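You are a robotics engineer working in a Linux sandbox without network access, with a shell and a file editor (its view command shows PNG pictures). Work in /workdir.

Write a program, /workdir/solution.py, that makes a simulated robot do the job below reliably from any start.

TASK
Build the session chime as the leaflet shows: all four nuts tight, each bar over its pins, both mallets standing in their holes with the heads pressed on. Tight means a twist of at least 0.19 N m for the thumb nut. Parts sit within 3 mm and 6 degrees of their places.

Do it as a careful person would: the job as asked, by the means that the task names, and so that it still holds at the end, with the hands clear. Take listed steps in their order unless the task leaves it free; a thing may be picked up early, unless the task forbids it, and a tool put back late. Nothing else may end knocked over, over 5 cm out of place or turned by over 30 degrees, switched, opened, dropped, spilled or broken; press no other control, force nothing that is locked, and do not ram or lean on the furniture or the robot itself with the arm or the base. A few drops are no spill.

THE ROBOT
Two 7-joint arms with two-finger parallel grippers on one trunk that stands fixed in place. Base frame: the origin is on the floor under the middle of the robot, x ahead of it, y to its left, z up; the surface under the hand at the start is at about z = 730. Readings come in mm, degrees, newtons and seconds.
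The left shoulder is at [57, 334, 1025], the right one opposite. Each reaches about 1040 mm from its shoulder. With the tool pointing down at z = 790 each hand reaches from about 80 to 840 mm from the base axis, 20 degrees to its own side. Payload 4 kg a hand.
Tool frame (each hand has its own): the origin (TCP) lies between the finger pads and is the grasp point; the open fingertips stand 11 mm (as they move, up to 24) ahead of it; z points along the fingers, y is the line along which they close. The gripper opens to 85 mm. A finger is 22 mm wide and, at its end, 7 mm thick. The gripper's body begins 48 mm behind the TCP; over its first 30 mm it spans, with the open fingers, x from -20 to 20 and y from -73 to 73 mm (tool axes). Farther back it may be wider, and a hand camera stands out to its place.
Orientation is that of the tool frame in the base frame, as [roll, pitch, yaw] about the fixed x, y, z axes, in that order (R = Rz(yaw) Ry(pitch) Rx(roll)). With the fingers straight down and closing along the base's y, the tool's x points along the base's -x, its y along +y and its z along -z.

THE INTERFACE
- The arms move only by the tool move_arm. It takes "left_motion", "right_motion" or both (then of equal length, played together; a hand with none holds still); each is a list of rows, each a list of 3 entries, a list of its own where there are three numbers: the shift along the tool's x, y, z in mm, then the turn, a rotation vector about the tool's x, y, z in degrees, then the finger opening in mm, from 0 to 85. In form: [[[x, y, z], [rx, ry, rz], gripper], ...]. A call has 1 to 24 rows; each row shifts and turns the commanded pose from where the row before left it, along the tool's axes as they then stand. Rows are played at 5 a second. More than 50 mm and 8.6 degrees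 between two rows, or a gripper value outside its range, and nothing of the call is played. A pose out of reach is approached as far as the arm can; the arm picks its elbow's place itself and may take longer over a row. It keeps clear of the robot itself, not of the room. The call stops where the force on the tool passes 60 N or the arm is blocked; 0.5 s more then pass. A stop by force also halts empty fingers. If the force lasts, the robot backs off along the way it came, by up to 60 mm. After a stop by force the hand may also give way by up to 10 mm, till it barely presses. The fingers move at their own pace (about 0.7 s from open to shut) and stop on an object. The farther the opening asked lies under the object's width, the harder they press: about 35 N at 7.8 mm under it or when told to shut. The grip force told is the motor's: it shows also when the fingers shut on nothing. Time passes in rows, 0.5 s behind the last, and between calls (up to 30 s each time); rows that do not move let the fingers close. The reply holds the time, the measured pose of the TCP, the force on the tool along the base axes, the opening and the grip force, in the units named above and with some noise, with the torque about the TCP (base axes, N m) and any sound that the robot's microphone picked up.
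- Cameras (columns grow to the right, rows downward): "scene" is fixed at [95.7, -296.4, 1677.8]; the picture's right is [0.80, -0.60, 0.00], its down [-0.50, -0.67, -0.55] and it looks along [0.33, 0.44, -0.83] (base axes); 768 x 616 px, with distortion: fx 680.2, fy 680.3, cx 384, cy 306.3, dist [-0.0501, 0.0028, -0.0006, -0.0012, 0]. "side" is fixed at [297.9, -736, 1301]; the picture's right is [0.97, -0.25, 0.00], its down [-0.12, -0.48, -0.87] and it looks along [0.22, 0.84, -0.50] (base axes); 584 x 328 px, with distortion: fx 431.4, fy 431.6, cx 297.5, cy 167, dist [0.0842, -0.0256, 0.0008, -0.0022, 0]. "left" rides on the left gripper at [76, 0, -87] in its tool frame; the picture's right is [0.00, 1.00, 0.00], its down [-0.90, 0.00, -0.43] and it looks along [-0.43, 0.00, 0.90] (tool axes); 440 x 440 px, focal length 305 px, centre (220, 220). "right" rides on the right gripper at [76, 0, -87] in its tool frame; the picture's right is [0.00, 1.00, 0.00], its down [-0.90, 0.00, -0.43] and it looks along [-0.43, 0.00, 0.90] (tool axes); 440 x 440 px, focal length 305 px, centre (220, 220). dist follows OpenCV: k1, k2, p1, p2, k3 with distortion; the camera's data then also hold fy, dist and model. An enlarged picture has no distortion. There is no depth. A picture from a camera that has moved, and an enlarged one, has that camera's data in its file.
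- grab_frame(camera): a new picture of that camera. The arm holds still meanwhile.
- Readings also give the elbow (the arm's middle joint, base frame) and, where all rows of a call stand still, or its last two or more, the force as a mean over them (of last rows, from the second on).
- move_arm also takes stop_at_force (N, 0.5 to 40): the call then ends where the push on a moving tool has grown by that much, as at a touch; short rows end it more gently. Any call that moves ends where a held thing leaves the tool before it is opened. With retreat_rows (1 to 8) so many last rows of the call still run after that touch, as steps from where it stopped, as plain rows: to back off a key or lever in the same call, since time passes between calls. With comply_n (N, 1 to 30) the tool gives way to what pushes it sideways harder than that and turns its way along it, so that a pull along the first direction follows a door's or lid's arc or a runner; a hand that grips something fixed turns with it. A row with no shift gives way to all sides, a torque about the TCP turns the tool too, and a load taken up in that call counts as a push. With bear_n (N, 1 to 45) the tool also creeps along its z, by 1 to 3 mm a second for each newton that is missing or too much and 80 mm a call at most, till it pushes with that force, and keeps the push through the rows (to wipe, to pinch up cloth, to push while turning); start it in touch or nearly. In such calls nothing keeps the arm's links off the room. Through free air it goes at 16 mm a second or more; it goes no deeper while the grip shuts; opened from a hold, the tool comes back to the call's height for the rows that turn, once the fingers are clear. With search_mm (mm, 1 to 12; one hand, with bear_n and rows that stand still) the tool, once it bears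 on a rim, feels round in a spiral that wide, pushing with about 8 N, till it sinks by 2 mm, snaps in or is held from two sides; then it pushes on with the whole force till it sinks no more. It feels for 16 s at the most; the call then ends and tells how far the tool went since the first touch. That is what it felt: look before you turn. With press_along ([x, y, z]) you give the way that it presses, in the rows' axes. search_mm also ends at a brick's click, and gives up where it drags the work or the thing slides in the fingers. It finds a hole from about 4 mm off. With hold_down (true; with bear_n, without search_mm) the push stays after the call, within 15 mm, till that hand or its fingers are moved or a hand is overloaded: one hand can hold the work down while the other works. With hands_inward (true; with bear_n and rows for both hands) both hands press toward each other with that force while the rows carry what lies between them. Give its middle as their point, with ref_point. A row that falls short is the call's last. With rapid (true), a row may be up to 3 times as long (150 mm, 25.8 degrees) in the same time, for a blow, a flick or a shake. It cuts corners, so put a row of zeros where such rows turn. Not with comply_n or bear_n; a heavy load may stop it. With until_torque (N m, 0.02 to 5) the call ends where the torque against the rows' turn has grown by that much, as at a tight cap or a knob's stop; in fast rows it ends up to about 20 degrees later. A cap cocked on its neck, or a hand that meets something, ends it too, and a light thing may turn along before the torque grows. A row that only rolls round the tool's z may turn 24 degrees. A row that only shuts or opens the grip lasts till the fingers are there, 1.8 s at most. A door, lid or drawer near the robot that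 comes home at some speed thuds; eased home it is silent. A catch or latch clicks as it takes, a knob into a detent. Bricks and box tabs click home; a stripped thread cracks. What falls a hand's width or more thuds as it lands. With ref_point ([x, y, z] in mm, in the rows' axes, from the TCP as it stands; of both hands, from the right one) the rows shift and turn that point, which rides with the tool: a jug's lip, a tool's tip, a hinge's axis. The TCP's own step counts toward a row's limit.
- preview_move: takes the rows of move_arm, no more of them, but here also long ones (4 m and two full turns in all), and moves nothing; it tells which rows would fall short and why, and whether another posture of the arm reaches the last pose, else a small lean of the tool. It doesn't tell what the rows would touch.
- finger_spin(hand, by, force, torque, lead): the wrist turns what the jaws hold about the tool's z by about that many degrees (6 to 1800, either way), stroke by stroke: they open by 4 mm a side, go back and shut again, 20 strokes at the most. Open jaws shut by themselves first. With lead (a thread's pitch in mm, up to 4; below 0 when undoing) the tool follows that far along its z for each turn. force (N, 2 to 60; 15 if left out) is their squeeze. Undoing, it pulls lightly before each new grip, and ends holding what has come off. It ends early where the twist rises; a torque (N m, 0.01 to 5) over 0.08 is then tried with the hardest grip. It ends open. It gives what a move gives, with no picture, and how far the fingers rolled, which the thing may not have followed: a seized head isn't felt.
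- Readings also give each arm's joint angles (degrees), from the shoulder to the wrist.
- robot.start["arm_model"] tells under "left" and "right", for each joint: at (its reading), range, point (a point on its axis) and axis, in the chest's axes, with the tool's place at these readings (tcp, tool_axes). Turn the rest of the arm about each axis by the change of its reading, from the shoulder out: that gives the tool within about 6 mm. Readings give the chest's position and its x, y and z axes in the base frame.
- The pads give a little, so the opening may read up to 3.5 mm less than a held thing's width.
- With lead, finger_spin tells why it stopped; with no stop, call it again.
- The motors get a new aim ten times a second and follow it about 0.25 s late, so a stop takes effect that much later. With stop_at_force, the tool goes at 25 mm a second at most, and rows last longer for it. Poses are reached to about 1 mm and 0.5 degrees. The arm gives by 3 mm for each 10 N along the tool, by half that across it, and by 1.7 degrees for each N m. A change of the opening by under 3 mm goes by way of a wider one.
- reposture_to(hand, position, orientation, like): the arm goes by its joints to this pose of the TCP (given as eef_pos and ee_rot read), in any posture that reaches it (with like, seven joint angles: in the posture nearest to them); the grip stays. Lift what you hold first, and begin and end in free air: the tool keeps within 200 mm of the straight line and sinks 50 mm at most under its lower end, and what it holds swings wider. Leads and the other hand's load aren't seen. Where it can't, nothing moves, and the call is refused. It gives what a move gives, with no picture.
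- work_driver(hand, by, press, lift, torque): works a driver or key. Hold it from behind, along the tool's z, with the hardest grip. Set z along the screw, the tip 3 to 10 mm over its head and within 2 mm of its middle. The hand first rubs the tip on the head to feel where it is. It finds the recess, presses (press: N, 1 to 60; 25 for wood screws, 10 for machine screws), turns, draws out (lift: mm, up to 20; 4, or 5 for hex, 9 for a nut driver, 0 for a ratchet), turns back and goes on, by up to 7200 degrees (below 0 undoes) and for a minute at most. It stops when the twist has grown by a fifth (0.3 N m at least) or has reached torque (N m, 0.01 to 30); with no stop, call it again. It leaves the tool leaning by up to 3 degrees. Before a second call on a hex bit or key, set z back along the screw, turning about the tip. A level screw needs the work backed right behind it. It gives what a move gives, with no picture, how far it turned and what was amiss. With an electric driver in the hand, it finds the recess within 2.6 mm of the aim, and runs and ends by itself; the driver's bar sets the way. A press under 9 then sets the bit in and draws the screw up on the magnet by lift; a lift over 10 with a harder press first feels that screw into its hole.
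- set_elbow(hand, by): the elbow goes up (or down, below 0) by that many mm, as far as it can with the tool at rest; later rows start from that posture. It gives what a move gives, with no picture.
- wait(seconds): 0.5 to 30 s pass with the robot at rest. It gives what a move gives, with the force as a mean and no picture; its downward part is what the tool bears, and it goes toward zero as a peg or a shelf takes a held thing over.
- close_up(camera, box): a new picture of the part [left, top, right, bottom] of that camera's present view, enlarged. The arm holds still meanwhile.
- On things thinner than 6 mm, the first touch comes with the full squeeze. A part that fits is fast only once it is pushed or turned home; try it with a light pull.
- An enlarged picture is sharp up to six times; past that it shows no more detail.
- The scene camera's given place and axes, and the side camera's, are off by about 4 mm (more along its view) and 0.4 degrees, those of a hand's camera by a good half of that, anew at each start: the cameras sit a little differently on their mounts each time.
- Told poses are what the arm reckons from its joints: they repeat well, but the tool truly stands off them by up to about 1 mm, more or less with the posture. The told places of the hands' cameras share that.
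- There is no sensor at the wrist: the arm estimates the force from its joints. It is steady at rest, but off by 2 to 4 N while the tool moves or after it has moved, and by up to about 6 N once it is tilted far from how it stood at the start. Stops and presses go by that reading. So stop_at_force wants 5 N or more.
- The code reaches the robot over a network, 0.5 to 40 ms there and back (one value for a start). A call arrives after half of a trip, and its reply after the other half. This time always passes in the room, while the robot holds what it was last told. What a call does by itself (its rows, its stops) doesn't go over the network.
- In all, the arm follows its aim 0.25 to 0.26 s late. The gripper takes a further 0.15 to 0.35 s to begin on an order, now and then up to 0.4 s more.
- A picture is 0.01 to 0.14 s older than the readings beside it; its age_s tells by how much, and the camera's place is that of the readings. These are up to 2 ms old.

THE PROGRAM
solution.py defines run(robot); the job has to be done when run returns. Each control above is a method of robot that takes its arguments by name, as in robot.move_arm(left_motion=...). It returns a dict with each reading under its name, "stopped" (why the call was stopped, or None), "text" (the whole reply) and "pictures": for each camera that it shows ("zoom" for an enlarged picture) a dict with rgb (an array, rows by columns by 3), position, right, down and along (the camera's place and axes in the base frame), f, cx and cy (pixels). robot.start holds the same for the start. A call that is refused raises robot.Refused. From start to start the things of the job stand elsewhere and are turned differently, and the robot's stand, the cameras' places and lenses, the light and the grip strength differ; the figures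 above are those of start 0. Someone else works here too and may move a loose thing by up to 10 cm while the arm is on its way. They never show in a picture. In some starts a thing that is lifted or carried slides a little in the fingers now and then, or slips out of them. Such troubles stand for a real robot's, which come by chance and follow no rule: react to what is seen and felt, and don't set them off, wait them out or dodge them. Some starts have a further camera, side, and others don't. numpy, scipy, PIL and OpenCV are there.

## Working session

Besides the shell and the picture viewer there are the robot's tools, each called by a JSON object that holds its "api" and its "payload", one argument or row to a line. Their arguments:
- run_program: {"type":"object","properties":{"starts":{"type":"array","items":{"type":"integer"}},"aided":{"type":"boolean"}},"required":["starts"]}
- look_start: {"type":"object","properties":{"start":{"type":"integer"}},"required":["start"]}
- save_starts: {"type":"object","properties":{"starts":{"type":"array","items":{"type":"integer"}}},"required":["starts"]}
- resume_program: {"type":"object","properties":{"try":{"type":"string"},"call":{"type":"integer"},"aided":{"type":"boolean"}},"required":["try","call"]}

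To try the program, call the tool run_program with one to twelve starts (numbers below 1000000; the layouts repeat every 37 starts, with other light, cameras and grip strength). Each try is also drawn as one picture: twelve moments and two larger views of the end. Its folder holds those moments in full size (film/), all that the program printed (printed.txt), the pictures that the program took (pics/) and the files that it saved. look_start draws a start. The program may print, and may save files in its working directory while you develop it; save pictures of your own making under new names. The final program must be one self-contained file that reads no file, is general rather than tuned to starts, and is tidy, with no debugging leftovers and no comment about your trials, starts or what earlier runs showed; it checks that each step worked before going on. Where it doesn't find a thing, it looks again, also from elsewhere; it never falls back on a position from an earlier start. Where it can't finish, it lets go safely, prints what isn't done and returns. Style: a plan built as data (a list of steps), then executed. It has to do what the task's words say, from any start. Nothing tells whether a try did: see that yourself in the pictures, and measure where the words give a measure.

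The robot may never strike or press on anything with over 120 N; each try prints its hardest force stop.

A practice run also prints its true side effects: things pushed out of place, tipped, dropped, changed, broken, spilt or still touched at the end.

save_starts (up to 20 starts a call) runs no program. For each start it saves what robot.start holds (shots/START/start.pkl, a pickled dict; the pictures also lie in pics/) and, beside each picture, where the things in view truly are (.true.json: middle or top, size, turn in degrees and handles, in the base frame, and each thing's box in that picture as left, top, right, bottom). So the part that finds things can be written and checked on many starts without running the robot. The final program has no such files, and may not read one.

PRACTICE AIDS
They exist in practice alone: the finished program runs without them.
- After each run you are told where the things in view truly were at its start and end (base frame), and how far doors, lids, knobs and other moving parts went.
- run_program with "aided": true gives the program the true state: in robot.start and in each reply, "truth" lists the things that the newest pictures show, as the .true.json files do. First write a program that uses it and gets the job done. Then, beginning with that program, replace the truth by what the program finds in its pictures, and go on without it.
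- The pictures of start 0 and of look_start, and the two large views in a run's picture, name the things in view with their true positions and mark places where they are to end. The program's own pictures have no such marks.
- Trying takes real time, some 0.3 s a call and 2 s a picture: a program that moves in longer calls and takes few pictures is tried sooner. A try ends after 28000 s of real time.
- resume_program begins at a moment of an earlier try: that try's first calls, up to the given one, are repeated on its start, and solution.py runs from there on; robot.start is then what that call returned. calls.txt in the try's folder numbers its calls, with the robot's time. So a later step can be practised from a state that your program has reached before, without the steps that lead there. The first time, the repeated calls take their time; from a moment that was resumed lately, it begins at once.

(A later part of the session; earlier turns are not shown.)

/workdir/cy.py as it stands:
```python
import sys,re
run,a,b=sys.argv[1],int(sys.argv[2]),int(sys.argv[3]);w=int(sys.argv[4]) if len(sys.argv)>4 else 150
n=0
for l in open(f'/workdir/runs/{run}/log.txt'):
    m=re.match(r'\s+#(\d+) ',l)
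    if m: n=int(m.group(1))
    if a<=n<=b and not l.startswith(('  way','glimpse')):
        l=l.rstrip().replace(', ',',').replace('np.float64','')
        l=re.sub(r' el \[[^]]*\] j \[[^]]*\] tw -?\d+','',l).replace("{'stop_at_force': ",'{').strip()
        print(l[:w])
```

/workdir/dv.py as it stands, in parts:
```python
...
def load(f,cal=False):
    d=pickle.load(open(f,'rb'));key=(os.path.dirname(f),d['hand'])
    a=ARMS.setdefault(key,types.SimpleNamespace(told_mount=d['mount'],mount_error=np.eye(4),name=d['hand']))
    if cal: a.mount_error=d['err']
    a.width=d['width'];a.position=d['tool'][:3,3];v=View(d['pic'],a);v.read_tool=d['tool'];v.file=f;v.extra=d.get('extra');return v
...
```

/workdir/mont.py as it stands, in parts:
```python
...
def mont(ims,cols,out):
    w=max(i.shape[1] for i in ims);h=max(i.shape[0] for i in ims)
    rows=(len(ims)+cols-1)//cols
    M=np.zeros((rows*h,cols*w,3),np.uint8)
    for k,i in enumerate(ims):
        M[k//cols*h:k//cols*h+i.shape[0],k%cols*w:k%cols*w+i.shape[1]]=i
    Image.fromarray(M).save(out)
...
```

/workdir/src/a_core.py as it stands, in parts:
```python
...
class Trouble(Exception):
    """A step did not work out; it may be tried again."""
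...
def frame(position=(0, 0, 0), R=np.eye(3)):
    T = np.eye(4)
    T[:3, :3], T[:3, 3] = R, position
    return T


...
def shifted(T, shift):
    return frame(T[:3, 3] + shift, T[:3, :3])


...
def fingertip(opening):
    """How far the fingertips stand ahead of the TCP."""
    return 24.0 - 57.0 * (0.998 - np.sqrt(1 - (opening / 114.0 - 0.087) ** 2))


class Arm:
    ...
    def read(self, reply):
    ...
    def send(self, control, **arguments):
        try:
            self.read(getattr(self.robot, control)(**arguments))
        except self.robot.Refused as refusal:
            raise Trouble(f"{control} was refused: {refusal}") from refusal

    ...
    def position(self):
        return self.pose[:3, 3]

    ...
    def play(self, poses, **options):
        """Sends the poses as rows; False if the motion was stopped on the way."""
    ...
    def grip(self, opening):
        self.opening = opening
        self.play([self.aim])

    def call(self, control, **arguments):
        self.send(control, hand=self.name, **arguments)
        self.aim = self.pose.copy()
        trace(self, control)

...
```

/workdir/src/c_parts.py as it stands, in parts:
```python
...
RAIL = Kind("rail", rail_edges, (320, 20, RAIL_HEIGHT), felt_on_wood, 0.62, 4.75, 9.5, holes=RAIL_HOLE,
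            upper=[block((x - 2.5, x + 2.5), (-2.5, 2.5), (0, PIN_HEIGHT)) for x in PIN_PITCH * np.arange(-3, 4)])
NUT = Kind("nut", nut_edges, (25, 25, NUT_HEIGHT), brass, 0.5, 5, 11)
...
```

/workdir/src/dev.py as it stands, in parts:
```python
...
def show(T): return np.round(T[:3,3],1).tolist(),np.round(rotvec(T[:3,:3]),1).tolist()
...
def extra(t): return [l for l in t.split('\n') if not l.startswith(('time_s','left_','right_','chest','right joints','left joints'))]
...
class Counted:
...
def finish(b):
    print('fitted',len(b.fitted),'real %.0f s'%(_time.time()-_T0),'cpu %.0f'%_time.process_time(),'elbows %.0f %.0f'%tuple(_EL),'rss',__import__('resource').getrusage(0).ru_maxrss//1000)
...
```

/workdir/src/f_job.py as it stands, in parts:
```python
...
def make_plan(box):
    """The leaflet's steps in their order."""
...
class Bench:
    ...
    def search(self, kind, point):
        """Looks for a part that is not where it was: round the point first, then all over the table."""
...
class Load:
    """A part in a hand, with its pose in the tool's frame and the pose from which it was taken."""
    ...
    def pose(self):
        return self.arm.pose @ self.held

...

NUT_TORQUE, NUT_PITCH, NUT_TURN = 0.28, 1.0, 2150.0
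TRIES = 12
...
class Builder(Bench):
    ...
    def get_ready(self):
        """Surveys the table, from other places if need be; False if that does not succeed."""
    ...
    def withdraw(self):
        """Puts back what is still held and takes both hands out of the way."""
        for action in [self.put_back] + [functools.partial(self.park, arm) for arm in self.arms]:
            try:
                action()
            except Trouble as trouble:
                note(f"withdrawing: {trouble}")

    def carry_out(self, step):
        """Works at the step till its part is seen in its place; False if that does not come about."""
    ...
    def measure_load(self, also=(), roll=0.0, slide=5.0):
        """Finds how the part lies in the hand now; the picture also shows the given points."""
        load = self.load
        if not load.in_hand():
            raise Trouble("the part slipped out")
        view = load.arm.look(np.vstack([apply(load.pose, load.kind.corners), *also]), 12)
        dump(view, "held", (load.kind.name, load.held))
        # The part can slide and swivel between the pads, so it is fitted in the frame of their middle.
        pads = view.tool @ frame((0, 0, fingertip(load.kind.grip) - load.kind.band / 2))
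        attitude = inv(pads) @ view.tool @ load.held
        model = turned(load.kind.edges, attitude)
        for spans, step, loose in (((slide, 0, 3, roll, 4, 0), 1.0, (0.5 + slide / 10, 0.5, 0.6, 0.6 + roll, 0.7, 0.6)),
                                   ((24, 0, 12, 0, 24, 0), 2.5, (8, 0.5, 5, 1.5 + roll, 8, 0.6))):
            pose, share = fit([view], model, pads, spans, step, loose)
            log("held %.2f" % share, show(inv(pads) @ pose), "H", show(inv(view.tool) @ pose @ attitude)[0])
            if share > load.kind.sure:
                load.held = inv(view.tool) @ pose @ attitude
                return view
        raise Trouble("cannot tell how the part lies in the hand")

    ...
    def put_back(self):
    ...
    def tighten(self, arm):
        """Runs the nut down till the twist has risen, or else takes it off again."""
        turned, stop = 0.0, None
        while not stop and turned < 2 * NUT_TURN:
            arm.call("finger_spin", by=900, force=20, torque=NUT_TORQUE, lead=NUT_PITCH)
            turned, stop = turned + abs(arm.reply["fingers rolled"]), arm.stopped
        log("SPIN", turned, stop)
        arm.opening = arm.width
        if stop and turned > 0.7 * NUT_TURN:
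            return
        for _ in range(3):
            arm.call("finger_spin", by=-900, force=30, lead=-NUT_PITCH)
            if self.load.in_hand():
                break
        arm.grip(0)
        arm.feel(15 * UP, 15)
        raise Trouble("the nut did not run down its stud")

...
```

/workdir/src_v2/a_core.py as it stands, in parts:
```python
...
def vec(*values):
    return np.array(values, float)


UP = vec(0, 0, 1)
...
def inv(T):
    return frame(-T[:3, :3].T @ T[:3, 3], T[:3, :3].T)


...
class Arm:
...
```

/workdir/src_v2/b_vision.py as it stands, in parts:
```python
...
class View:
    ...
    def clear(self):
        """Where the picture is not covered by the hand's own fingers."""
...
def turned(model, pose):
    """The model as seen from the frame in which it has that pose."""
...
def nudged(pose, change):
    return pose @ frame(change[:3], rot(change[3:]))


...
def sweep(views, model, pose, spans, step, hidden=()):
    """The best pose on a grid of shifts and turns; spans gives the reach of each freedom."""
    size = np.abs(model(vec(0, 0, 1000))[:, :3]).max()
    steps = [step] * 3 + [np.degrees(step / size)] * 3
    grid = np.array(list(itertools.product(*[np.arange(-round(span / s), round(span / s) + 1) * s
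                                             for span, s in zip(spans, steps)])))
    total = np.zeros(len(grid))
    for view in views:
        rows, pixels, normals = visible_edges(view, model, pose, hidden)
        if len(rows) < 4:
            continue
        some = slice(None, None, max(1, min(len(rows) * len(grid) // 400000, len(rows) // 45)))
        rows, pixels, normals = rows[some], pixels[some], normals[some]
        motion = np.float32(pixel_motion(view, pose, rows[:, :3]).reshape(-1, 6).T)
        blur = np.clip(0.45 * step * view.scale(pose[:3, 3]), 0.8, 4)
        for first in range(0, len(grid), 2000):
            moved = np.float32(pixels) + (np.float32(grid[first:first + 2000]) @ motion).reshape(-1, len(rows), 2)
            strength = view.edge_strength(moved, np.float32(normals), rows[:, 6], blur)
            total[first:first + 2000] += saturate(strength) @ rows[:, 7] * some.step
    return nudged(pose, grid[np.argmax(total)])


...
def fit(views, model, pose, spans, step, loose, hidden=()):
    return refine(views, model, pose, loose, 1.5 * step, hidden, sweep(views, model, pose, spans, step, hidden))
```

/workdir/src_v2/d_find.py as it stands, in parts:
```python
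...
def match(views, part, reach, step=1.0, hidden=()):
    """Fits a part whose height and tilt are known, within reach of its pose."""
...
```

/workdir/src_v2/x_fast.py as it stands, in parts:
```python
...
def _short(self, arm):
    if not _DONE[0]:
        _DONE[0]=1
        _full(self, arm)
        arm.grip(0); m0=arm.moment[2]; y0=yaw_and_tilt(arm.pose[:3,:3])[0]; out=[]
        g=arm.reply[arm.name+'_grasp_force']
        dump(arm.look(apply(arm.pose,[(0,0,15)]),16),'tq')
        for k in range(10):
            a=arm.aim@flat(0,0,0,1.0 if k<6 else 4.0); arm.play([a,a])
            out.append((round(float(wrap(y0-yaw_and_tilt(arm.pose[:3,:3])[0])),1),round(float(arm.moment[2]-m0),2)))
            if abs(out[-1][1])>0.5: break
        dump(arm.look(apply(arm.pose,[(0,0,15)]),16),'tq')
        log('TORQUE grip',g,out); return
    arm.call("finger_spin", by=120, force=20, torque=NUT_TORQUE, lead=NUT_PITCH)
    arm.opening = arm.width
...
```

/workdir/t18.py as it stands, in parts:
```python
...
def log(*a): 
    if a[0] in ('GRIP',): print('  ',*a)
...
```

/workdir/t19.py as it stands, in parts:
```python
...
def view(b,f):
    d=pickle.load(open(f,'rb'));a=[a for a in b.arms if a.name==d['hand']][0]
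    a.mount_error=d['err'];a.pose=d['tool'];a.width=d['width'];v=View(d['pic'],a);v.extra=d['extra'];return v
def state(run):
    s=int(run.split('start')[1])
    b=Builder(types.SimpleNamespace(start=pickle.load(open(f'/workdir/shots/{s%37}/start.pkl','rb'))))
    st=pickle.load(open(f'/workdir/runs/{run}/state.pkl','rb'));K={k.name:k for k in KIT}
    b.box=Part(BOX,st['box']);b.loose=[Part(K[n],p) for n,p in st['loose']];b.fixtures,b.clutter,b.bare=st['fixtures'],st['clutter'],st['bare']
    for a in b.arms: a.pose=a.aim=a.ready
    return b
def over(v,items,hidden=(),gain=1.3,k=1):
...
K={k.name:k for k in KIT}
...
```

```bash
cd /workdir; cat > t28.py <<'E'
from t19 import *
ims=[]
for run,n in (('018_start10',85),('018_start3',401)):
    b=state(run);v=view(b,f'/workdir/runs/{run}/v{n:04d}_held.pkl');kind=K[v.extra[0]];held=v.extra[1]
    ims.append(over(v,[(kind.edges,v.tool@held)],k=1,gain=1.2));ims.append(np.clip(v.rgb*1.2,0,255).astype('u1'))
    pads=v.tool@frame((0,0,fingertip(kind.grip)-kind.band/2));att=inv(pads)@v.tool@held;model=turned(kind.edges,att)
    R=[]
    for roll in (-13,-6,0,6,13):
      for pitch in (-12,-8,-4,0,4,8,12):
        for yaw in (-6,0,6):
          p,sh=fit([v],model,nudged(pads,vec(0,0,0,roll,pitch,yaw)),(12,0,4,0,0,0),2,(5,1,3,5,4,3))
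          R.append((round(sh,2),show(inv(pads)@p)))
    R.sort(reverse=True);print(R[:3])
mont(ims,4,'/workdir/v/a.png')
E
python3 t28.py
```

```text
[(np.float64(0.85), ([-0.1, 1.0, 0.1], [-0.0, 0.1, 1.1])), (np.float64(0.84), ([0.3, 1.2, -1.5], [-4.3, 1.8, 0.5])), (np.float64(0.84), ([-0.1, 0.9, -0.0], [-0.2, 0.1, 1.1]))]
[(np.float64(0.94), ([-0.6, 1.0, 0.7], [-3.0, -0.8, 6.5])), (np.float64(0.94), ([-0.6, 0.9, 0.7], [-3.5, -0.9, 6.2])), (np.float64(0.94), ([-0.6, 0.8, 0.7], [-4.5, -0.9, 5.5]))]
```

View /workdir/v/a.png

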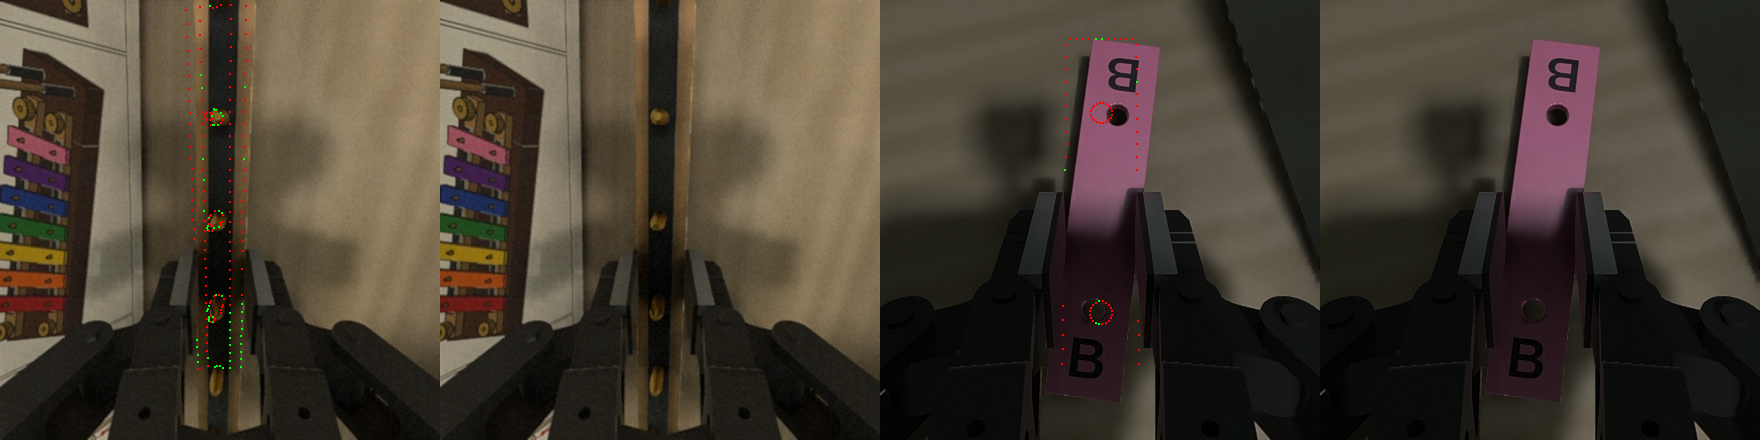

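```bash
cd /workdir; python3 - <<'E'
p='src/b_vision.py';s=open(p).read()
s=s.replace('''    size = np.abs(model(vec(0, 0, 1000))[:, :3]).max()
    steps = [step] * 3 + [np.degrees(step / size)] * 3
''','''    levers = np.sqrt((model(vec(0, 0, 1000))[:, :3] ** 2 @ (1 - np.eye(3))).max(0))
    steps = np.r_[step, step, step, np.degrees(step / levers)]
''')
open(p,'w').write(s)
p='src/f_job.py';s=open(p).read()
s=s.replace('''(((slide, 0, 3, roll, 4, 0), 1.0, (0.5 + slide / 10, 0.5, 0.6, 0.6 + roll, 0.7, 0.6)),
                                   ((24, 0, 12, 0, 24, 0), 2.5, (8, 0.5, 5, 1.5 + roll, 8, 0.6))):''','''(((slide, 0, 3, roll, 4, 1.4), 1.0, (0.5 + slide / 10, 0.5, 0.6, 0.6 + roll, 0.7, 0.6)),
                                   ((24, 0, 12, 0, 24, 8), 2.5, (8, 0.7, 5, 1.5 + roll, 8, 3))):''')
open(p,'w').write(s)
E
cat > t29.py <<'E'
from t19 import *
import t18
out=[]
def L(*a): out.append(a)
t18.log=L; t18.dump=lambda *a:None
for run in sys.argv[1:]:
    b=state(run);lines=[l for l in open(f'/workdir/runs/{run}/log.txt') if l.startswith('held')];res={};t=time.time()
    for f in sorted(glob.glob(f'/workdir/runs/{run}/v*_held.pkl')):
        v=view(b,f);kind=K[v.extra[0]];arm=v.arm;arm.look=lambda *a:v;b.load=Load(arm,kind,v.extra[1]);out.clear()
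        try: b.measure_load(roll=13 if (run,f[-12:-9])==('018_start10','085') else 0)
        except Trouble as e: print(f,e)
        res.setdefault(kind.name[-4:],[]).append(float(out[-1][0][5:])+len(out)-1)
        if len(out)>1: print(f[-14:],out)
    print(run,{k:(min(x),round(np.median(x),2)) for k,x in res.items()},'%.0fs'%(time.time()-t))
E
python3 t29.py 018_start10 018_start3 018_start9
cat > solution.py <<'E'
import numpy as np
def run(robot):
    s=robot.start; hand='left' if s['left_eef_pos'][2]<s['right_eef_pos'][2] else 'right'
    f=open('log.txt','w')
    def nut(r):
        p=np.array(r[hand+'_eef_pos']); t=robot.grab_frame(camera=hand)['truth']
        t=min([x for x in t if x['name']=='thumb nut'],key=lambda x:np.linalg.norm(np.array(x['centre'])-p))
        return t['yaw'],t['centre'][2]
    def spin(by,tq,force=20):
        r=robot.finger_spin(hand=hand,by=by,force=force,torque=tq,lead=1)
        print(by,tq,r['fingers rolled'],r['stopped'],nut(r),[l for l in r['text'].split('\n') if l.startswith('heard')],file=f,flush=True); return r
    spin(1800,0.08)
    for k in range(3):
        if spin(400,0.05)['stopped']: break
    for tq in (0.1,0.14,0.19,0.19,0.23,0.28,0.28,0.35,0.45,0.6,0.8):
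        r=spin(90,tq)
    print(r['text'],file=f)
E
```

```text
018_start10 {'rail': (0.78, np.float64(0.94)), 'nut': (0.9100000000000001, np.float64(0.95)), ' bar': (0.81, np.float64(0.87)), 'tick': (0.9199999999999999, np.float64(0.92)), 'head': (0.7, np.float64(0.81))} 2s
v0401_held.pkl [('held 0.24', ([-0.5, -1.0, 0.6], [-0.8, -0.4, 1.5]), 'H', [0.8, -0.8, 28.2]), ('held 0.95', ([-0.8, 1.1, 0.8], [-2.0, -0.5, 7.2]), 'H', [0.4, 1.6, 28.4])]
018_start3 {'rail': (0.8599999999999999, np.float64(0.91)), 'nut': (0.52, np.float64(0.95)), ' bar': (0.78, np.float64(0.9)), 'tick': (0.76, np.float64(0.87)), 'head': (0.6499999999999999, np.float64(0.73))} 1s
018_start9 {'rail': (0.9300000000000002, np.float64(0.94)), 'nut': (0.9100000000000001, np.float64(0.96)), ' bar': (0.8, np.float64(0.9)), 'tick': (0.8500000000000001, np.float64(0.92)), 'head': (0.69, np.float64(0.7))} 1s
```

{"api": "resume_program", "payload": {
  "try": "018_start9",
  "call": 158,
  "aided": true
}}

```text
start 9: the program ran to its end; ended at 668 s after 30 calls; force stops 0; side effects: none; picture: runs/020_start9/film.png
truly, at the start (base frame, mm): sound box middle [545.0, 12.0, 758.0], turned -90.0 degrees; pin rail middle [426.0, -61.0, 743.0], turned -79.0 degrees; pin rail middle [717.0, 24.0, 743.0], turned -87.0 degrees; red bar middle [569.0, 321.0, 747.0], turned -5.0 degrees; orange bar middle [695.0, 311.0, 747.0], turned -5.0 degrees; yellow bar middle [485.0, 328.0, 747.0], turned -5.0 degrees; green bar middle [737.0, 308.0, 747.0], turned -5.0 degrees; blue bar middle [611.0, 318.0, 747.0], turned -5.0 degrees; purple bar middle [527.0, 324.0, 747.0], turned -5.0 degrees; pink bar middle [910.0, 291.0, 733.0], turned -151.0 degrees; mallet stick middle [661.0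, -197.0, 809.0], turned 96.0 degrees; mallet stick middle [710.0, -192.0, 809.0], turned 96.0 degrees; thumb nut middle [501.0, -334.0, 737.0], turned -112.0 degrees; thumb nut middle [646.0, -104.0, 737.0], turned 64.0 degrees; thumb nut middle [660.0, -292.0, 737.0], turned 155.0 degrees; thumb nut middle [800.0, -249.0, 737.0], turned 1.0 degrees
truly, at the end (base frame, mm): sound box middle [545.0, 12.0, 758.0], turned -90.0 degrees; pin rail middle [581.0, 30.0, 779.0], turned -93.0 degrees; pin rail middle [509.0, 30.0, 779.0], turned -87.0 degrees; red bar middle [569.0, 321.0, 747.0], turned -5.0 degrees; orange bar middle [695.0, 311.0, 747.0], turned -5.0 degrees; green bar middle [737.0, 308.0, 747.0], turned -5.0 degrees; blue bar middle [611.0, 318.0, 747.0], turned -5.0 degrees; purple bar middle [527.0, 324.0, 747.0], turned -5.0 degrees; mallet stick middle [661.0, -197.0, 809.0], turned 96.0 degrees; mallet stick middle [710.0, -192.0, 809.0], turned 96.0 degrees; thumb nut middle [501.0, -334.0, 737.0], turned -112.0 degrees; thumb nut middle [588.0, 176.0, 785.0], turned 33.0 degrees; thumb nut middle [660.0, -292.0, 737.0], turned 155.0 degrees; thumb nut middle [800.0, -249.0, 737.0], turned 1.0 degrees; mallet head middle [580.0, -250.0, 741.0], turned 134.0 degrees; mallet head middle [579.0, -332.0, 741.0], turned -125.0 degrees
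```

```bash
cd /workdir; cut -c1-200 runs/020_start9/log.txt | grep -v -E "^(right|chest|left_elbow|left_joint)"
```

```text
1800 0.08 920.0 None (-140.0, 789.0) []
400 0.05 400.0 None (-180.0, 788.0) []
400 0.05 400.0 None (141.0, 787.0) []
400 0.05 400.0 None (101.0, 786.0) []
90 0.1 41.0 the twist at the wrist rose to the torque asked for (52.0, 785.0) []
90 0.14 2.0 the twist at the wrist rose to the torque asked for (48.0, 785.0) []
90 0.19 2.0 the twist at the wrist rose to the torque asked for (44.0, 785.0) []
90 0.19 2.0 the twist at the wrist rose to the torque asked for (41.0, 785.0) []
90 0.23 2.0 the twist at the wrist rose to the torque asked for (39.0, 785.0) []
90 0.28 2.0 the twist at the wrist rose to the torque asked for (36.0, 785.0) []
90 0.28 1.0 the twist at the wrist rose to the torque asked for (35.0, 785.0) []
90 0.35 90.0 None (34.0, 785.0) []
90 0.45 90.0 None (33.0, 785.0) []
90 0.6 90.0 None (33.0, 785.0) []
90 0.8 90.0 None (33.0, 785.0) []
time_s: 667.6
left_eef_pos: [588.9, 176.2, 803.4]
left_ee_rot: [179.9, -0.8, -160.1]
left_ft_force: [-1.1, 0.1, 2.5]
left_mean force: [-1.06, 0.46, 2.61]
left_moment: [0.04, -0.17, 0.11]
left_grip_width: 36.3
left_grasp_force: 0.0
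fingers rolled: 90.0
strokes: 2
```

```bash
cd /workdir; python3 - <<'E'
p='src/f_job.py';s=open(p).read()
old=s[s.index('        """Runs the nut down till'):s.index("        for _ in range(3):\n            arm.call(\"finger_spin\", by=-900")]
new='''        """Runs the nut down and proves it tight with a second twist, or else takes it off again."""
        turned = 0.0
        for torque in [NUT_TORQUE] * 3 + [PROOF_TORQUE] * 2:
            arm.call("finger_spin", by=900, force=20, torque=torque, lead=NUT_PITCH)
            turned += abs(arm.reply["fingers rolled"])
            if arm.stopped:
                break
        log("SPIN", turned, arm.stopped)
        if arm.stopped and turned > 0.7 * NUT_TURN:
            arm.call("finger_spin", by=240, force=20, torque=PROOF_TORQUE, lead=NUT_PITCH)
            log("PROOF", arm.reply["fingers rolled"], arm.stopped)
            if arm.stopped:
                return
'''
s=s.replace(old,new)
s=s.replace("NUT_TORQUE, NUT_PITCH, NUT_TURN = 0.28, 1.0, 2150.0","NUT_TORQUE, PROOF_TORQUE, NUT_PITCH, NUT_TURN = 0.27, 0.23, 1.0, 2150.0")
open(p,'w').write(s)
p='src/x_fast.py';s=open(p).read()
a=s.index("        arm.grip(0); m0=");b=s.index("    arm.call(\"finger_spin\", by=120")
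s=s[:a]+"        return\n"+s[b:]
open(p,'w').write(s)
E
grep -n "arm.opening = arm.width" src/*.py
cat > src/x_drop.py <<'E'

import random
def _short(self, arm):
    arm.call("finger_spin", by=120, force=20, torque=NUT_TORQUE, lead=NUT_PITCH)
Builder.tighten = _short
_seated=Builder.seated
def _s(self,title,views):
    kind,seat=self.fitted[title]
    if kind is NUT and seat[2,3]<28: self.fitted[title]=kind,shifted(seat,5.7*UP)
    return _seated(self,title,views)
Builder.seated=_s
TRIES=7
PEND=[None]
_come=Arm.come_to
def _c(self,poses):
    if PEND[0] is not None and PEND[0][0].load and len(poses)>8:
        b,fr=PEND[0]; PEND[0]=None
        k=int(fr*(len(poses)-2))+1
        if k>20: self.play(poses[:k-8]); poses=poses[k-8:]; k=8
        rows=self.rows(poses[:k+3])
        for r in rows[k-1:]: r[2]=self.width+14
        self.send("move_arm",**{f"{self.name}_motion":rows}); self.aim=self.pose.copy(); self.grip(0)
        log("DROP",b.load.kind.name,show(inv(b.box.pose)@b.load.pose)[0])
        raise Trouble("dropped")
    _come(self,poses)
Arm.come_to=_c
def note(*a): log('NOTE',*a)
P={'rail':0.3,'nut':0.5,'stick':0.5,'head':0.6}
def run(robot):
    robot = Counted(robot)
    b = Builder(robot)
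    rnd=random.Random(int(b.arms[0].position.sum()*10)+SEED)
    b.get_ready(); out=[]
    for step in make_plan(b.box.pose):
        drop=rnd.random()<P.get(step.kind.name,0.3); fr=rnd.random()
        PEND[0]=(b,fr) if drop else None
        log("STEP",step.title)
        if not b.carry_out(step):
            out.append(step.title); log("FAILED",step.title)
            b.missing = []
            try: b.put_back()
            except Trouble as e: log("NOTE",e)
            if step.kind in (RAIL,) or b.load: break
    print(out)
    b.withdraw()
    finish(b)
SEED=1
E
./mk x_drop
```

```text
src/x_fast.py:10:    arm.opening = arm.width
```

{"api": "run_program", "payload": {
  "starts": [12,13,15,16,18,19,3,7]
}}

```text
start 12: the program ran to its end; ended at 792 s after 440 calls; force stops 0; side effects: none; picture: runs/021_start12/film.png
truly, at the start (base frame, mm): sound box middle [433.0, 2.0, 758.0], turned -162.0 degrees; pin rail middle [669.0, -14.0, 743.0], turned -88.0 degrees; pin rail middle [712.0, -54.0, 743.0], turned -91.0 degrees; red bar middle [488.0, 317.0, 747.0], turned -26.0 degrees; orange bar middle [602.0, 262.0, 747.0], turned -26.0 degrees; yellow bar middle [413.0, 354.0, 747.0], turned -26.0 degrees; green bar middle [640.0, 244.0, 747.0], turned -26.0 degrees; blue bar middle [526.0, 299.0, 747.0], turned -26.0 degrees; purple bar middle [451.0, 336.0, 747.0], turned -26.0 degrees; pink bar middle [564.0, 281.0, 747.0], turned -26.0 degrees; mallet stick middle [602.0, -276.0, 809.0], turned 70.0 degrees; mallet stick middle [649.0, -293.0, 809.0], turned 70.0 degrees; thumb nut middle [430.0, -239.0, 737.0], turned -49.0 degrees; thumb nut middle [365.0, -312.0, 737.0], turned -59.0 degrees; thumb nut middle [717.0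, -293.0, 737.0], turned -58.0 degrees; thumb nut middle [821.0, -285.0, 737.0], turned 0.0 degrees
truly, at the end (base frame, mm): sound box middle [433.0, 2.0, 758.0], turned -162.0 degrees; pin rail middle [462.0, -27.0, 779.0], turned -165.0 degrees; pin rail middle [549.0, -116.0, 743.0], turned 7.0 degrees; red bar middle [488.0, 317.0, 747.0], turned -26.0 degrees; orange bar middle [602.0, 262.0, 747.0], turned -26.0 degrees; yellow bar middle [413.0, 354.0, 747.0], turned -26.0 degrees; green bar middle [640.0, 244.0, 747.0], turned -26.0 degrees; blue bar middle [526.0, 299.0, 747.0], turned -26.0 degrees; purple bar middle [451.0, 336.0, 747.0], turned -26.0 degrees; pink bar middle [564.0, 281.0, 747.0], turned -26.0 degrees; mallet stick middle [602.0, -276.0, 809.0], turned 70.0 degrees; mallet stick middle [649.0, -293.0, 809.0], turned 70.0 degrees; thumb nut middle [430.0, -239.0, 737.0], turned -49.0 degrees; thumb nut middle [365.0, -312.0, 737.0], turned -59.0 degrees; thumb nut middle [717.0, -293.0, 737.0], turned -58.0 degrees; thumb nut middle [821.0, -285.0, 737.0], turned 0.0 degrees
['rail 2']
fitted 1 real 1020 s cpu 75 elbows 362 -358 rss 416

start 13: the program ran to its end; ended at 3325 s after 1396 calls; force stops 0; side effects: chime head1 is still touched; picture: runs/021_start13/film.png
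truly, at the start (base frame, mm): sound box middle [578.0, 27.0, 758.0], turned 92.0 degrees; pin rail middle [716.0, 5.0, 743.0], turned -101.0 degrees; pin rail middle [437.0, 93.0, 743.0], turned 94.0 degrees; red bar middle [582.0, 357.0, 747.0], turned 3.0 degrees; orange bar middle [708.0, 364.0, 747.0], turned 3.0 degrees; yellow bar middle [499.0, 353.0, 747.0], turned 3.0 degrees; green bar middle [750.0, 367.0, 747.0], turned 3.0 degrees; blue bar middle [624.0, 360.0, 747.0], turned 3.0 degrees; purple bar middle [540.0, 355.0, 747.0], turned 3.0 degrees; pink bar middle [666.0, 362.0, 747.0], turned 3.0 degrees; mallet stick middle [706.0, -258.0, 809.0], turned 80.0 degrees; mallet stick middle [755.0, -267.0, 809.0], turned 80.0 degrees; thumb nut middle [586.0, -232.0, 737.0], turned -172.0 degrees; thumb nut middle [645.0, -234.0, 737.0], turned 104.0 degrees; thumb nut middle [816.0, -285.0, 737.0], turned 146.0 degrees; thumb nut middle [507.0, -254.0, 737.0], turned -36.0 degrees
truly, at the end (base frame, mm): sound box middle [577.0, 27.0, 758.0], turned 92.0 degrees; pin rail middle [613.0, 10.0, 779.0], turned -85.0 degrees; pin rail middle [542.0, 8.0, 779.0], turned 89.0 degrees; red bar middle [580.0, -98.0, 783.0], turned 92.0 degrees; orange bar middle [579.0, -64.0, 783.0], turned 92.0 degrees; yellow bar middle [578.0, -26.0, 783.0], turned 92.0 degrees; green bar middle [755.0, 178.0, 741.0], turned 151.0 degrees; blue bar middle [576.0, 45.0, 783.0], turned 92.0 degrees; purple bar middle [574.0, 80.0, 783.0], turned 93.0 degrees; pink bar middle [573.0, 118.0, 783.0], turned 92.0 degrees; mallet stick middle [601.0, 196.0, 815.0], turned 136.0 degrees; mallet stick middle [553.0, 242.0, 759.0], turned -136.0 degrees; thumb nut middle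 [601.0, 155.0, 791.0], turned 122.0 degrees; thumb nut middle [627.0, -136.0, 791.0], turned -2.0 degrees; thumb nut middle [816.0, -285.0, 737.0], turned 146.0 degrees; thumb nut middle [545.0, 153.0, 791.0], turned -169.0 degrees
['thumb nut 4', 'green bar', 'mallet stick 2', 'mallet head 2']
fitted 13 real 3870 s cpu 483 elbows 461 -421 rss 458

start 15: the program ran to its end; ended at 1022 s after 561 calls; force stops 0; side effects: none; picture: runs/021_start15/film.png
truly, at the start (base frame, mm): sound box middle [583.0, 27.0, 758.0], turned -87.0 degrees; pin rail middle [719.0, 58.0, 743.0], turned -90.0 degrees; pin rail middle [761.0, 14.0, 743.0], turned -88.0 degrees; red bar middle [552.0, 342.0, 747.0], turned -14.0 degrees; orange bar middle [674.0, 312.0, 747.0], turned -14.0 degrees; yellow bar middle [470.0, 362.0, 747.0], turned -14.0 degrees; green bar middle [715.0, 303.0, 747.0], turned -14.0 degrees; blue bar middle [593.0, 332.0, 747.0], turned -14.0 degrees; purple bar middle [511.0, 352.0, 747.0], turned -14.0 degrees; pink bar middle [633.0, 322.0, 747.0], turned -14.0 degrees; mallet stick middle [673.0, -241.0, 809.0], turned 95.0 degrees; mallet stick middle [723.0, -237.0, 809.0], turned 95.0 degrees; thumb nut middle [399.0, -41.0, 737.0], turned 107.0 degrees; thumb nut middle [554.0, -257.0, 737.0], turned -49.0 degrees; thumb nut middle [763.0, -391.0, 737.0], turned 9.0 degrees; thumb nut middle [410.0, -109.0, 737.0], turned -151.0 degrees
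truly, at the end (base frame, mm): sound box middle [583.0, 28.0, 758.0], turned -87.0 degrees; pin rail middle [618.0, 49.0, 779.0], turned -90.0 degrees; pin rail middle [547.0, 45.0, 779.0], turned -84.0 degrees; red bar middle [576.0, 155.0, 783.0], turned -86.0 degrees; orange bar middle [578.0, 118.0, 783.0], turned -87.0 degrees; yellow bar middle [580.0, 83.0, 783.0], turned -87.0 degrees; green bar middle [582.0, 48.0, 783.0], turned -87.0 degrees; blue bar middle [585.0, 10.0, 783.0], turned -87.0 degrees; purple bar middle [587.0, -26.0, 783.0], turned 93.0 degrees; pink bar middle [589.0, -62.0, 783.0], turned -87.0 degrees; mallet stick middle [623.0, -139.0, 815.0], turned 134.0 degrees; mallet stick middle [563.0, -142.0, 815.0], turned 150.0 degrees; thumb nut middle [617.0, 194.0, 791.0], turned 66.0 degrees; thumb nut middle [618.0, -98.0, 791.0], turned 169.0 degrees; thumb nut middle [563.0, -101.0, 791.0], turned -100.0 degrees; thumb nut middle [530.0, 189.0, 791.0], turned 82.0 degrees
[]
fitted 17 real 1293 s cpu 74 elbows 353 -438 rss 406

start 16: the program ran to its end; ended at 834 s after 317 calls; force stops 0; side effects: none; picture: runs/021_start16/film.png
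truly, at the start (base frame, mm): sound box middle [552.0, 27.0, 758.0], turned -93.0 degrees; pin rail middle [652.0, -10.0, 743.0], turned -91.0 degrees; pin rail middle [716.0, 65.0, 743.0], turned -81.0 degrees; red bar middle [475.0, 342.0, 747.0], turned 7.0 degrees; orange bar middle [600.0, 357.0, 747.0], turned 7.0 degrees; yellow bar middle [391.0, 331.0, 747.0], turned 7.0 degrees; green bar middle [641.0, 362.0, 747.0], turned 7.0 degrees; blue bar middle [516.0, 347.0, 747.0], turned 7.0 degrees; purple bar middle [433.0, 336.0, 747.0], turned 7.0 degrees; pink bar middle [558.0, 352.0, 747.0], turned 7.0 degrees; mallet stick middle [655.0, -264.0, 809.0], turned 98.0 degrees; mallet stick middle [704.0, -257.0, 809.0], turned 98.0 degrees; thumb nut middle [423.0, -127.0, 737.0], turned 173.0 degrees; thumb nut middle [488.0, -241.0, 737.0], turned 176.0 degrees; thumb nut middle [736.0, -376.0, 737.0], turned -174.0 degrees; thumb nut middle [720.0, -138.0, 737.0], turned 170.0 degrees
truly, at the end (base frame, mm): sound box middle [552.0, 27.0, 758.0], turned -93.0 degrees; pin rail middle [655.0, -10.0, 743.0], turned -92.0 degrees; pin rail middle [633.0, 53.0, 740.0], turned -92.0 degrees; red bar middle [475.0, 342.0, 747.0], turned 7.0 degrees; orange bar middle [600.0, 357.0, 747.0], turned 7.0 degrees; yellow bar middle [391.0, 331.0, 747.0], turned 7.0 degrees; green bar middle [641.0, 362.0, 747.0], turned 7.0 degrees; blue bar middle [516.0, 347.0, 747.0], turned 7.0 degrees; purple bar middle [433.0, 336.0, 747.0], turned 7.0 degrees; pink bar middle [558.0, 352.0, 747.0], turned 7.0 degrees; mallet stick middle [655.0, -264.0, 809.0], turned 98.0 degrees; mallet stick middle [704.0, -257.0, 809.0], turned 98.0 degrees; thumb nut middle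 [423.0, -127.0, 737.0], turned 173.0 degrees; thumb nut middle [488.0, -241.0, 737.0], turned 176.0 degrees; thumb nut middle [736.0, -376.0, 737.0], turned -174.0 degrees; thumb nut middle [720.0, -138.0, 737.0], turned 170.0 degrees
['rail 1']
fitted 0 real 981 s cpu 154 elbows 367 -389 rss 438

start 18: the program ran to its end; ended at 2885 s after 1019 calls; force stops 0; side effects: none; picture: runs/021_start18/film.png
truly, at the start (base frame, mm): sound box middle [420.0, -75.0, 758.0], turned -103.0 degrees; pin rail middle [589.0, 32.0, 743.0], turned -86.0 degrees; pin rail middle [705.0, -103.0, 743.0], turned -92.0 degrees; red bar middle [643.0, 277.0, 747.0], turned -1.0 degrees; orange bar middle [769.0, 274.0, 747.0], turned -1.0 degrees; yellow bar middle [559.0, 278.0, 747.0], turned -1.0 degrees; green bar middle [811.0, 273.0, 747.0], turned -1.0 degrees; blue bar middle [685.0, 276.0, 747.0], turned -1.0 degrees; purple bar middle [601.0, 277.0, 747.0], turned -1.0 degrees; pink bar middle [727.0, 275.0, 747.0], turned -1.0 degrees; mallet stick middle [586.0, -263.0, 809.0], turned 112.0 degrees; mallet stick middle [632.0, -244.0, 809.0], turned 112.0 degrees; thumb nut middle [629.0, -358.0, 737.0], turned -86.0 degrees; thumb nut middle [463.0, -410.0, 737.0], turned -124.0 degrees; thumb nut middle [698.0, -317.0, 737.0], turned -61.0 degrees; thumb nut middle [582.0, -176.0, 737.0], turned 94.0 degrees
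truly, at the end (base frame, mm): sound box middle [420.0, -75.0, 758.0], turned -103.0 degrees; pin rail middle [615.0, 35.0, 740.0], turned -88.0 degrees; pin rail middle [459.0, -65.0, 779.0], turned -106.0 degrees; red bar middle [643.0, 277.0, 747.0], turned -1.0 degrees; orange bar middle [769.0, 274.0, 747.0], turned -1.0 degrees; yellow bar middle [559.0, 278.0, 747.0], turned -1.0 degrees; green bar middle [811.0, 273.0, 747.0], turned -1.0 degrees; blue bar middle [685.0, 276.0, 747.0], turned -1.0 degrees; purple bar middle [601.0, 277.0, 747.0], turned -1.0 degrees; pink bar middle [727.0, 275.0, 747.0], turned -1.0 degrees; mallet stick middle [586.0, -263.0, 809.0], turned 112.0 degrees; mallet stick middle [632.0, -244.0, 809.0], turned 112.0 degrees; thumb nut middle [629.0, -358.0, 737.0], turned -86.0 degrees; thumb nut middle [463.0, -410.0, 737.0], turned -124.0 degrees; thumb nut middle [698.0, -317.0, 737.0], turned -61.0 degrees; thumb nut middle [582.0, -176.0, 737.0], turned 94.0 degrees
['rail 2']
fitted 1 real 3287 s cpu 591 elbows 354 -435 rss 464

start 19: the program ran to its end; ended at 2344 s after 1090 calls; force stops 0; side effects: none; picture: runs/021_start19/film.png
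truly, at the start (base frame, mm): sound box middle [545.0, 61.0, 758.0], turned -90.0 degrees; pin rail middle [663.0, -31.0, 743.0], turned -91.0 degrees; pin rail middle [711.0, 60.0, 743.0], turned -87.0 degrees; red bar middle [463.0, 389.0, 747.0], turned 21.0 degrees; orange bar middle [580.0, 434.0, 747.0], turned 21.0 degrees; yellow bar middle [384.0, 359.0, 747.0], turned 21.0 degrees; green bar middle [619.0, 449.0, 747.0], turned 21.0 degrees; blue bar middle [502.0, 404.0, 747.0], turned 21.0 degrees; purple bar middle [423.0, 374.0, 747.0], turned 21.0 degrees; pink bar middle [697.0, 311.0, 733.0], turned 19.0 degrees; mallet stick middle [511.0, -226.0, 809.0], turned 67.0 degrees; mallet stick middle [557.0, -246.0, 809.0], turned 67.0 degrees; thumb nut middle [338.0, -14.0, 737.0], turned 176.0 degrees; thumb nut middle [626.0, -305.0, 737.0], turned 36.0 degrees; thumb nut middle [412.0, -256.0, 737.0], turned 80.0 degrees; thumb nut middle [683.0, -254.0, 737.0], turned -39.0 degrees
truly, at the end (base frame, mm): 
['thumb nut 2', 'yellow bar', 'pink bar', 'mallet head 2']
fitted 13 real 2675 s cpu 232 elbows 489 -455 rss 452

start 3: the program ran to its end; ended at 1995 s after 692 calls; force stops 0; side effects: none; picture: runs/021_start3/film.png
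truly, at the start (base frame, mm): sound box middle [641.0, 132.0, 758.0], turned -90.0 degrees; pin rail middle [765.0, 165.0, 743.0], turned -89.0 degrees; pin rail middle [826.0, 109.0, 743.0], turned -96.0 degrees; red bar middle [656.0, 419.0, 747.0], turned 5.0 degrees; orange bar middle [781.0, 430.0, 747.0], turned 5.0 degrees; yellow bar middle [572.0, 411.0, 747.0], turned 5.0 degrees; green bar middle [823.0, 433.0, 747.0], turned 5.0 degrees; blue bar middle [698.0, 422.0, 747.0], turned 5.0 degrees; purple bar middle [614.0, 415.0, 747.0], turned 5.0 degrees; pink bar middle [1001.0, 412.0, 733.0], turned -22.0 degrees; mallet stick middle [644.0, -154.0, 809.0], turned 78.0 degrees; mallet stick middle [693.0, -164.0, 809.0], turned 78.0 degrees; thumb nut middle [513.0, 144.0, 737.0], turned -155.0 degrees; thumb nut middle [448.0, -95.0, 737.0], turned -149.0 degrees; thumb nut middle [839.0, -109.0, 737.0], turned -52.0 degrees; thumb nut middle [773.0, -188.0, 737.0], turned -89.0 degrees
truly, at the end (base frame, mm): sound box middle [641.0, 132.0, 758.0], turned -90.0 degrees; pin rail middle [677.0, 151.0, 779.0], turned -93.0 degrees; pin rail middle [728.0, 130.0, 740.0], turned -90.0 degrees; red bar middle [656.0, 419.0, 747.0], turned 5.0 degrees; orange bar middle [781.0, 430.0, 747.0], turned 5.0 degrees; yellow bar middle [572.0, 411.0, 747.0], turned 5.0 degrees; green bar middle [823.0, 433.0, 747.0], turned 5.0 degrees; blue bar middle [698.0, 422.0, 747.0], turned 5.0 degrees; purple bar middle [614.0, 415.0, 747.0], turned 5.0 degrees; pink bar middle [1001.0, 412.0, 733.0], turned -22.0 degrees; mallet stick middle [644.0, -154.0, 809.0], turned 78.0 degrees; mallet stick middle [693.0, -164.0, 809.0], turned 78.0 degrees; thumb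 nut middle [513.0, 144.0, 737.0], turned -155.0 degrees; thumb nut middle [448.0, -95.0, 737.0], turned -149.0 degrees; thumb nut middle [839.0, -109.0, 737.0], turned -52.0 degrees; thumb nut middle [773.0, -188.0, 737.0], turned -89.0 degrees
['rail 2']
fitted 1 real 2348 s cpu 427 elbows 424 -358 rss 464

start 7: the program ran to its end; ended at 2295 s after 842 calls; force stops 0; side effects: none; picture: runs/021_start7/film.png
truly, at the start (base frame, mm): sound box middle [537.0, -34.0, 758.0], turned -90.0 degrees; pin rail middle [673.0, 34.0, 743.0], turned -88.0 degrees; pin rail middle [721.0, -62.0, 743.0], turned -90.0 degrees; red bar middle [529.0, 303.0, 747.0], turned -3.0 degrees; orange bar middle [655.0, 298.0, 747.0], turned -3.0 degrees; yellow bar middle [445.0, 307.0, 747.0], turned -3.0 degrees; green bar middle [697.0, 296.0, 747.0], turned -3.0 degrees; blue bar middle [571.0, 302.0, 747.0], turned -3.0 degrees; purple bar middle [487.0, 305.0, 747.0], turned -3.0 degrees; pink bar middle [869.0, 180.0, 733.0], turned 84.0 degrees; mallet stick middle [630.0, -288.0, 809.0], turned 96.0 degrees; mallet stick middle [679.0, -283.0, 809.0], turned 96.0 degrees; thumb nut middle [623.0, -393.0, 737.0], turned -76.0 degrees; thumb nut middle [542.0, -278.0, 737.0], turned -69.0 degrees; thumb nut middle [315.0, -171.0, 737.0], turned -76.0 degrees; thumb nut middle [381.0, -58.0, 737.0], turned 34.0 degrees
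truly, at the end (base frame, mm): sound box middle [537.0, -34.0, 758.0], turned -90.0 degrees; pin rail middle [573.0, -15.0, 779.0], turned -93.0 degrees; pin rail middle [484.0, -16.0, 776.0], turned -88.0 degrees; red bar middle [529.0, 303.0, 747.0], turned -3.0 degrees; orange bar middle [655.0, 298.0, 747.0], turned -3.0 degrees; yellow bar middle [445.0, 307.0, 747.0], turned -3.0 degrees; green bar middle [697.0, 296.0, 747.0], turned -3.0 degrees; blue bar middle [571.0, 302.0, 747.0], turned -3.0 degrees; purple bar middle [487.0, 305.0, 747.0], turned -3.0 degrees; mallet stick middle [630.0, -288.0, 809.0], turned 96.0 degrees; mallet stick middle [679.0, -283.0, 809.0], turned 96.0 degrees; thumb nut middle [623.0, -393.0, 737.0], turned -76.0 degrees; thumb nut middle [542.0, -278.0, 737.0], turned -69.0 degrees; thumb nut middle [315.0, -171.0, 737.0], turned -76.0 degrees; thumb nut middle [381.0, -58.0, 737.0], turned 34.0 degrees; mallet head middle [522.0, -376.0, 741.0], turned 5.0 degrees
['rail 2']
fitted 1 real 2548 s cpu 472 elbows 365 -514 rss 455
```

```bash
cd /workdir; cat > dr.py <<'E'
import sys,re
for run in sys.argv[1:]:
    print('==',run);n=0;cur=None;rows=[]
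    for l in open(f'/workdir/runs/{run}/log.txt'):
        m=re.match(r'\s+#(\d+) ',l)
        if m: n=int(m.group(1))
        l=l.strip()
        if l.startswith('STEP'): cur=[l[5:]];rows.append(cur)
        elif cur is None: continue
        elif l.startswith('DROP'): cur.append(f'#{n} D'+str([round(x) for x in eval(l[l.index('['):])]).replace(' ',''))
        elif l.startswith('LOCATE'):
            m=re.search(r' ([\d.]+) \(.*middle \[(.*)\] tilt (\d+)',l);s=float(m.group(1))
            if s>0.45: cur.append(f'L{s:.2f}@'+','.join('%.0f'%float(x) for x in m.group(2).split())+'t'+m.group(3))
        elif l.startswith('NOTE') and 'dropped' not in l: cur.append(f'#{n} '+' '.join(l.split(': ')[-1].split()[-3:]))
        elif l.startswith(('FAILED','PULL','SET DOWN')): cur.append(l[:4])
    for r in rows:
        if len(r)>1:
            s=' | '.join(r); print(s[:330]+(' ..FAIL' if 'FAIL' in s[330:] else ''))
E
python3 dr.py 021_start{12,13,15,16,18,19,3,7}
```

```text
== 021_start12
rail 2 | #84 D[-19,-35,40] | L0.71@496,64,772t0 | #191 in the fingers | SET  | #236 in the fingers | SET  | #286 in the fingers | SET  | #330 in the fingers | SET  | #380 in the fingers | SET  | #427 in the fingers | FAIL
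== 021_start13
thumb nut 1 | SET 
thumb nut 3 | #182 D[-208,116,60] | L0.97@484,-190,737t0
thumb nut 4 | #217 can be reached | #217 can be reached | #217 can be reached | #217 can be reached | #217 can be reached | #217 can be reached | #217 can be reached | FAIL
green bar | #296 D[32,-25,61] | #395 was not found | #498 was not found | #600 was not found | #701 was not found | #803 was not found | L0.51@754,177,741t94 | #904 was not found | FAIL
purple bar | #941 D[192,13,61] | L0.82@541,283,742t10
mallet stick 1 | #1012 D[-232,-107,197] | L0.89@706,-258,810t0
mallet stick 2 | #1073 D[168,30,197] | L0.70@581,-60,775t95 | #1111 can be reached | #1111 can be reached | #1111 can be reached | #1111 can be reached | #1111 can be reached | #1111 can be reached | FAIL
mallet head 1 | #1121 where it was | L0.63@438,-122,739t0 | #1155 D[-144,145,148] | L0.73@451,-116,739t0
mallet head 2 | #1221 D[-97,26,175] | #1295 where it was | #1301 where it was | #1307 where it was | #1313 where it was | #1336 in its place | L0.46@533,182,780t49 | #1395 for the hand | FAIL | #1395 for the hand | #1395 for the hand | #1395 for the hand
== 021_start15
rail 2 | #80 D[-2,52,55] | L0.84@746,36,736t0
thumb nut 4 | #208 D[266,-128,110] | L0.92@485,-251,737t0 | #230 where it was | L0.93@532,-309,737t0
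purple bar | #380 D[54,1,45] | L0.86@586,-46,782t1
mallet head 1 | #495 D[272,-95,175] | L0.49@390,-280,739t0
== 021_start16
rail 1 | #62 D[-18,36,55] | L0.58@620,70,755t84 | #165 was not found | #174 the way in | L0.89@655,-11,736t0 | #209 the way in | L0.89@655,-11,736t0 | #244 the way in | L0.90@655,-11,736t0 | #279 the way in | L0.89@655,-11,736t0 | #314 the way in | FAIL
== 021_start18
rail 1 | #65 the measured one) | #171 was not found
rail 2 | L0.56@606,71,740t90 | #310 was not found | L0.55@606,71,740t90 | #426 was not found | L0.55@609,-1,741t91 | #545 was not found | L0.56@609,-1,740t91 | L0.48@609,-1,740t90 | #666 was not found | L0.56@609,-1,740t91 | #787 was not found | L0.55@609,-1,740t91 | #901 was not found | L0.62@607,35,740t90 | L0.50@609,-1,740t91 ..FAIL
== 021_start19
rail 1 | #58 where it was | L0.89@673,25,736t0
thumb nut 2 | #175 D[-108,-53,90] | L0.64@374,67,736t180 | #234 it is held | #234 it is held | #234 it is held | #234 it is held | #234 it is held | #234 it is held | FAIL
thumb nut 4 | #284 D[340,69,165] | L0.81@572,-284,740t46 | SET 
red bar | #374 D[-260,-55,60] | L0.87@463,390,747t1
yellow bar | #442 D[-55,0,59] | L0.86@519,167,786t23 | #456 can be reached | #456 can be reached | #456 can be reached | #456 can be reached | #456 can be reached | #456 can be reached | FAIL
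pink bar | #535 D[64,12,59] | L0.84@632,56,764t50 | #561 where it was | L0.47@627,66,761t84 | L0.90@632,56,764t50 | #644 where it was | L0.89@632,56,764t50 | #672 where it was | L0.48@630,65,760t84 | L0.89@632,56,764t50 | #754 where it was | L0.46@624,66,764t85 | L0.90@632,56,764t50 | #843 where it was | L0.88@632,56,764t50 | #9 ..FAIL
mallet head 1 | #988 D[168,30,175] | L0.55@627,-160,739t0
mallet head 2 | #1038 D[214,-66,175] | #1087 can be reached | #1087 can be reached | #1087 can be reached | #1087 can be reached | #1087 can be reached | #1087 can be reached | FAIL
== 021_start3
rail 2 | #80 D[-14,-10,70] | L0.46@708,134,747t99 | #187 was not found | #302 was not found | L0.57@721,130,739t86 | #413 was not found | #525 was not found | L0.62@708,118,737t86 | #639 was not found | L0.67@709,130,739t92 | #689 can be reached | FAIL
== 021_start7
rail 1 | #61 D[-31,60,55] | L0.81@673,34,737t0
rail 2 | #127 D[-19,-36,38] | #242 was not found | L0.48@494,-88,777t91 | L0.47@492,-52,776t88 | #362 was not found | L0.49@494,-88,777t90 | #483 was not found | L0.48@494,-87,778t90 | #601 was not found | L0.46@494,-88,778t90 | #718 was not found | L0.46@494,-88,777t91 | L0.48@493,-52,776t90 | #839 was not found | FAIL
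```

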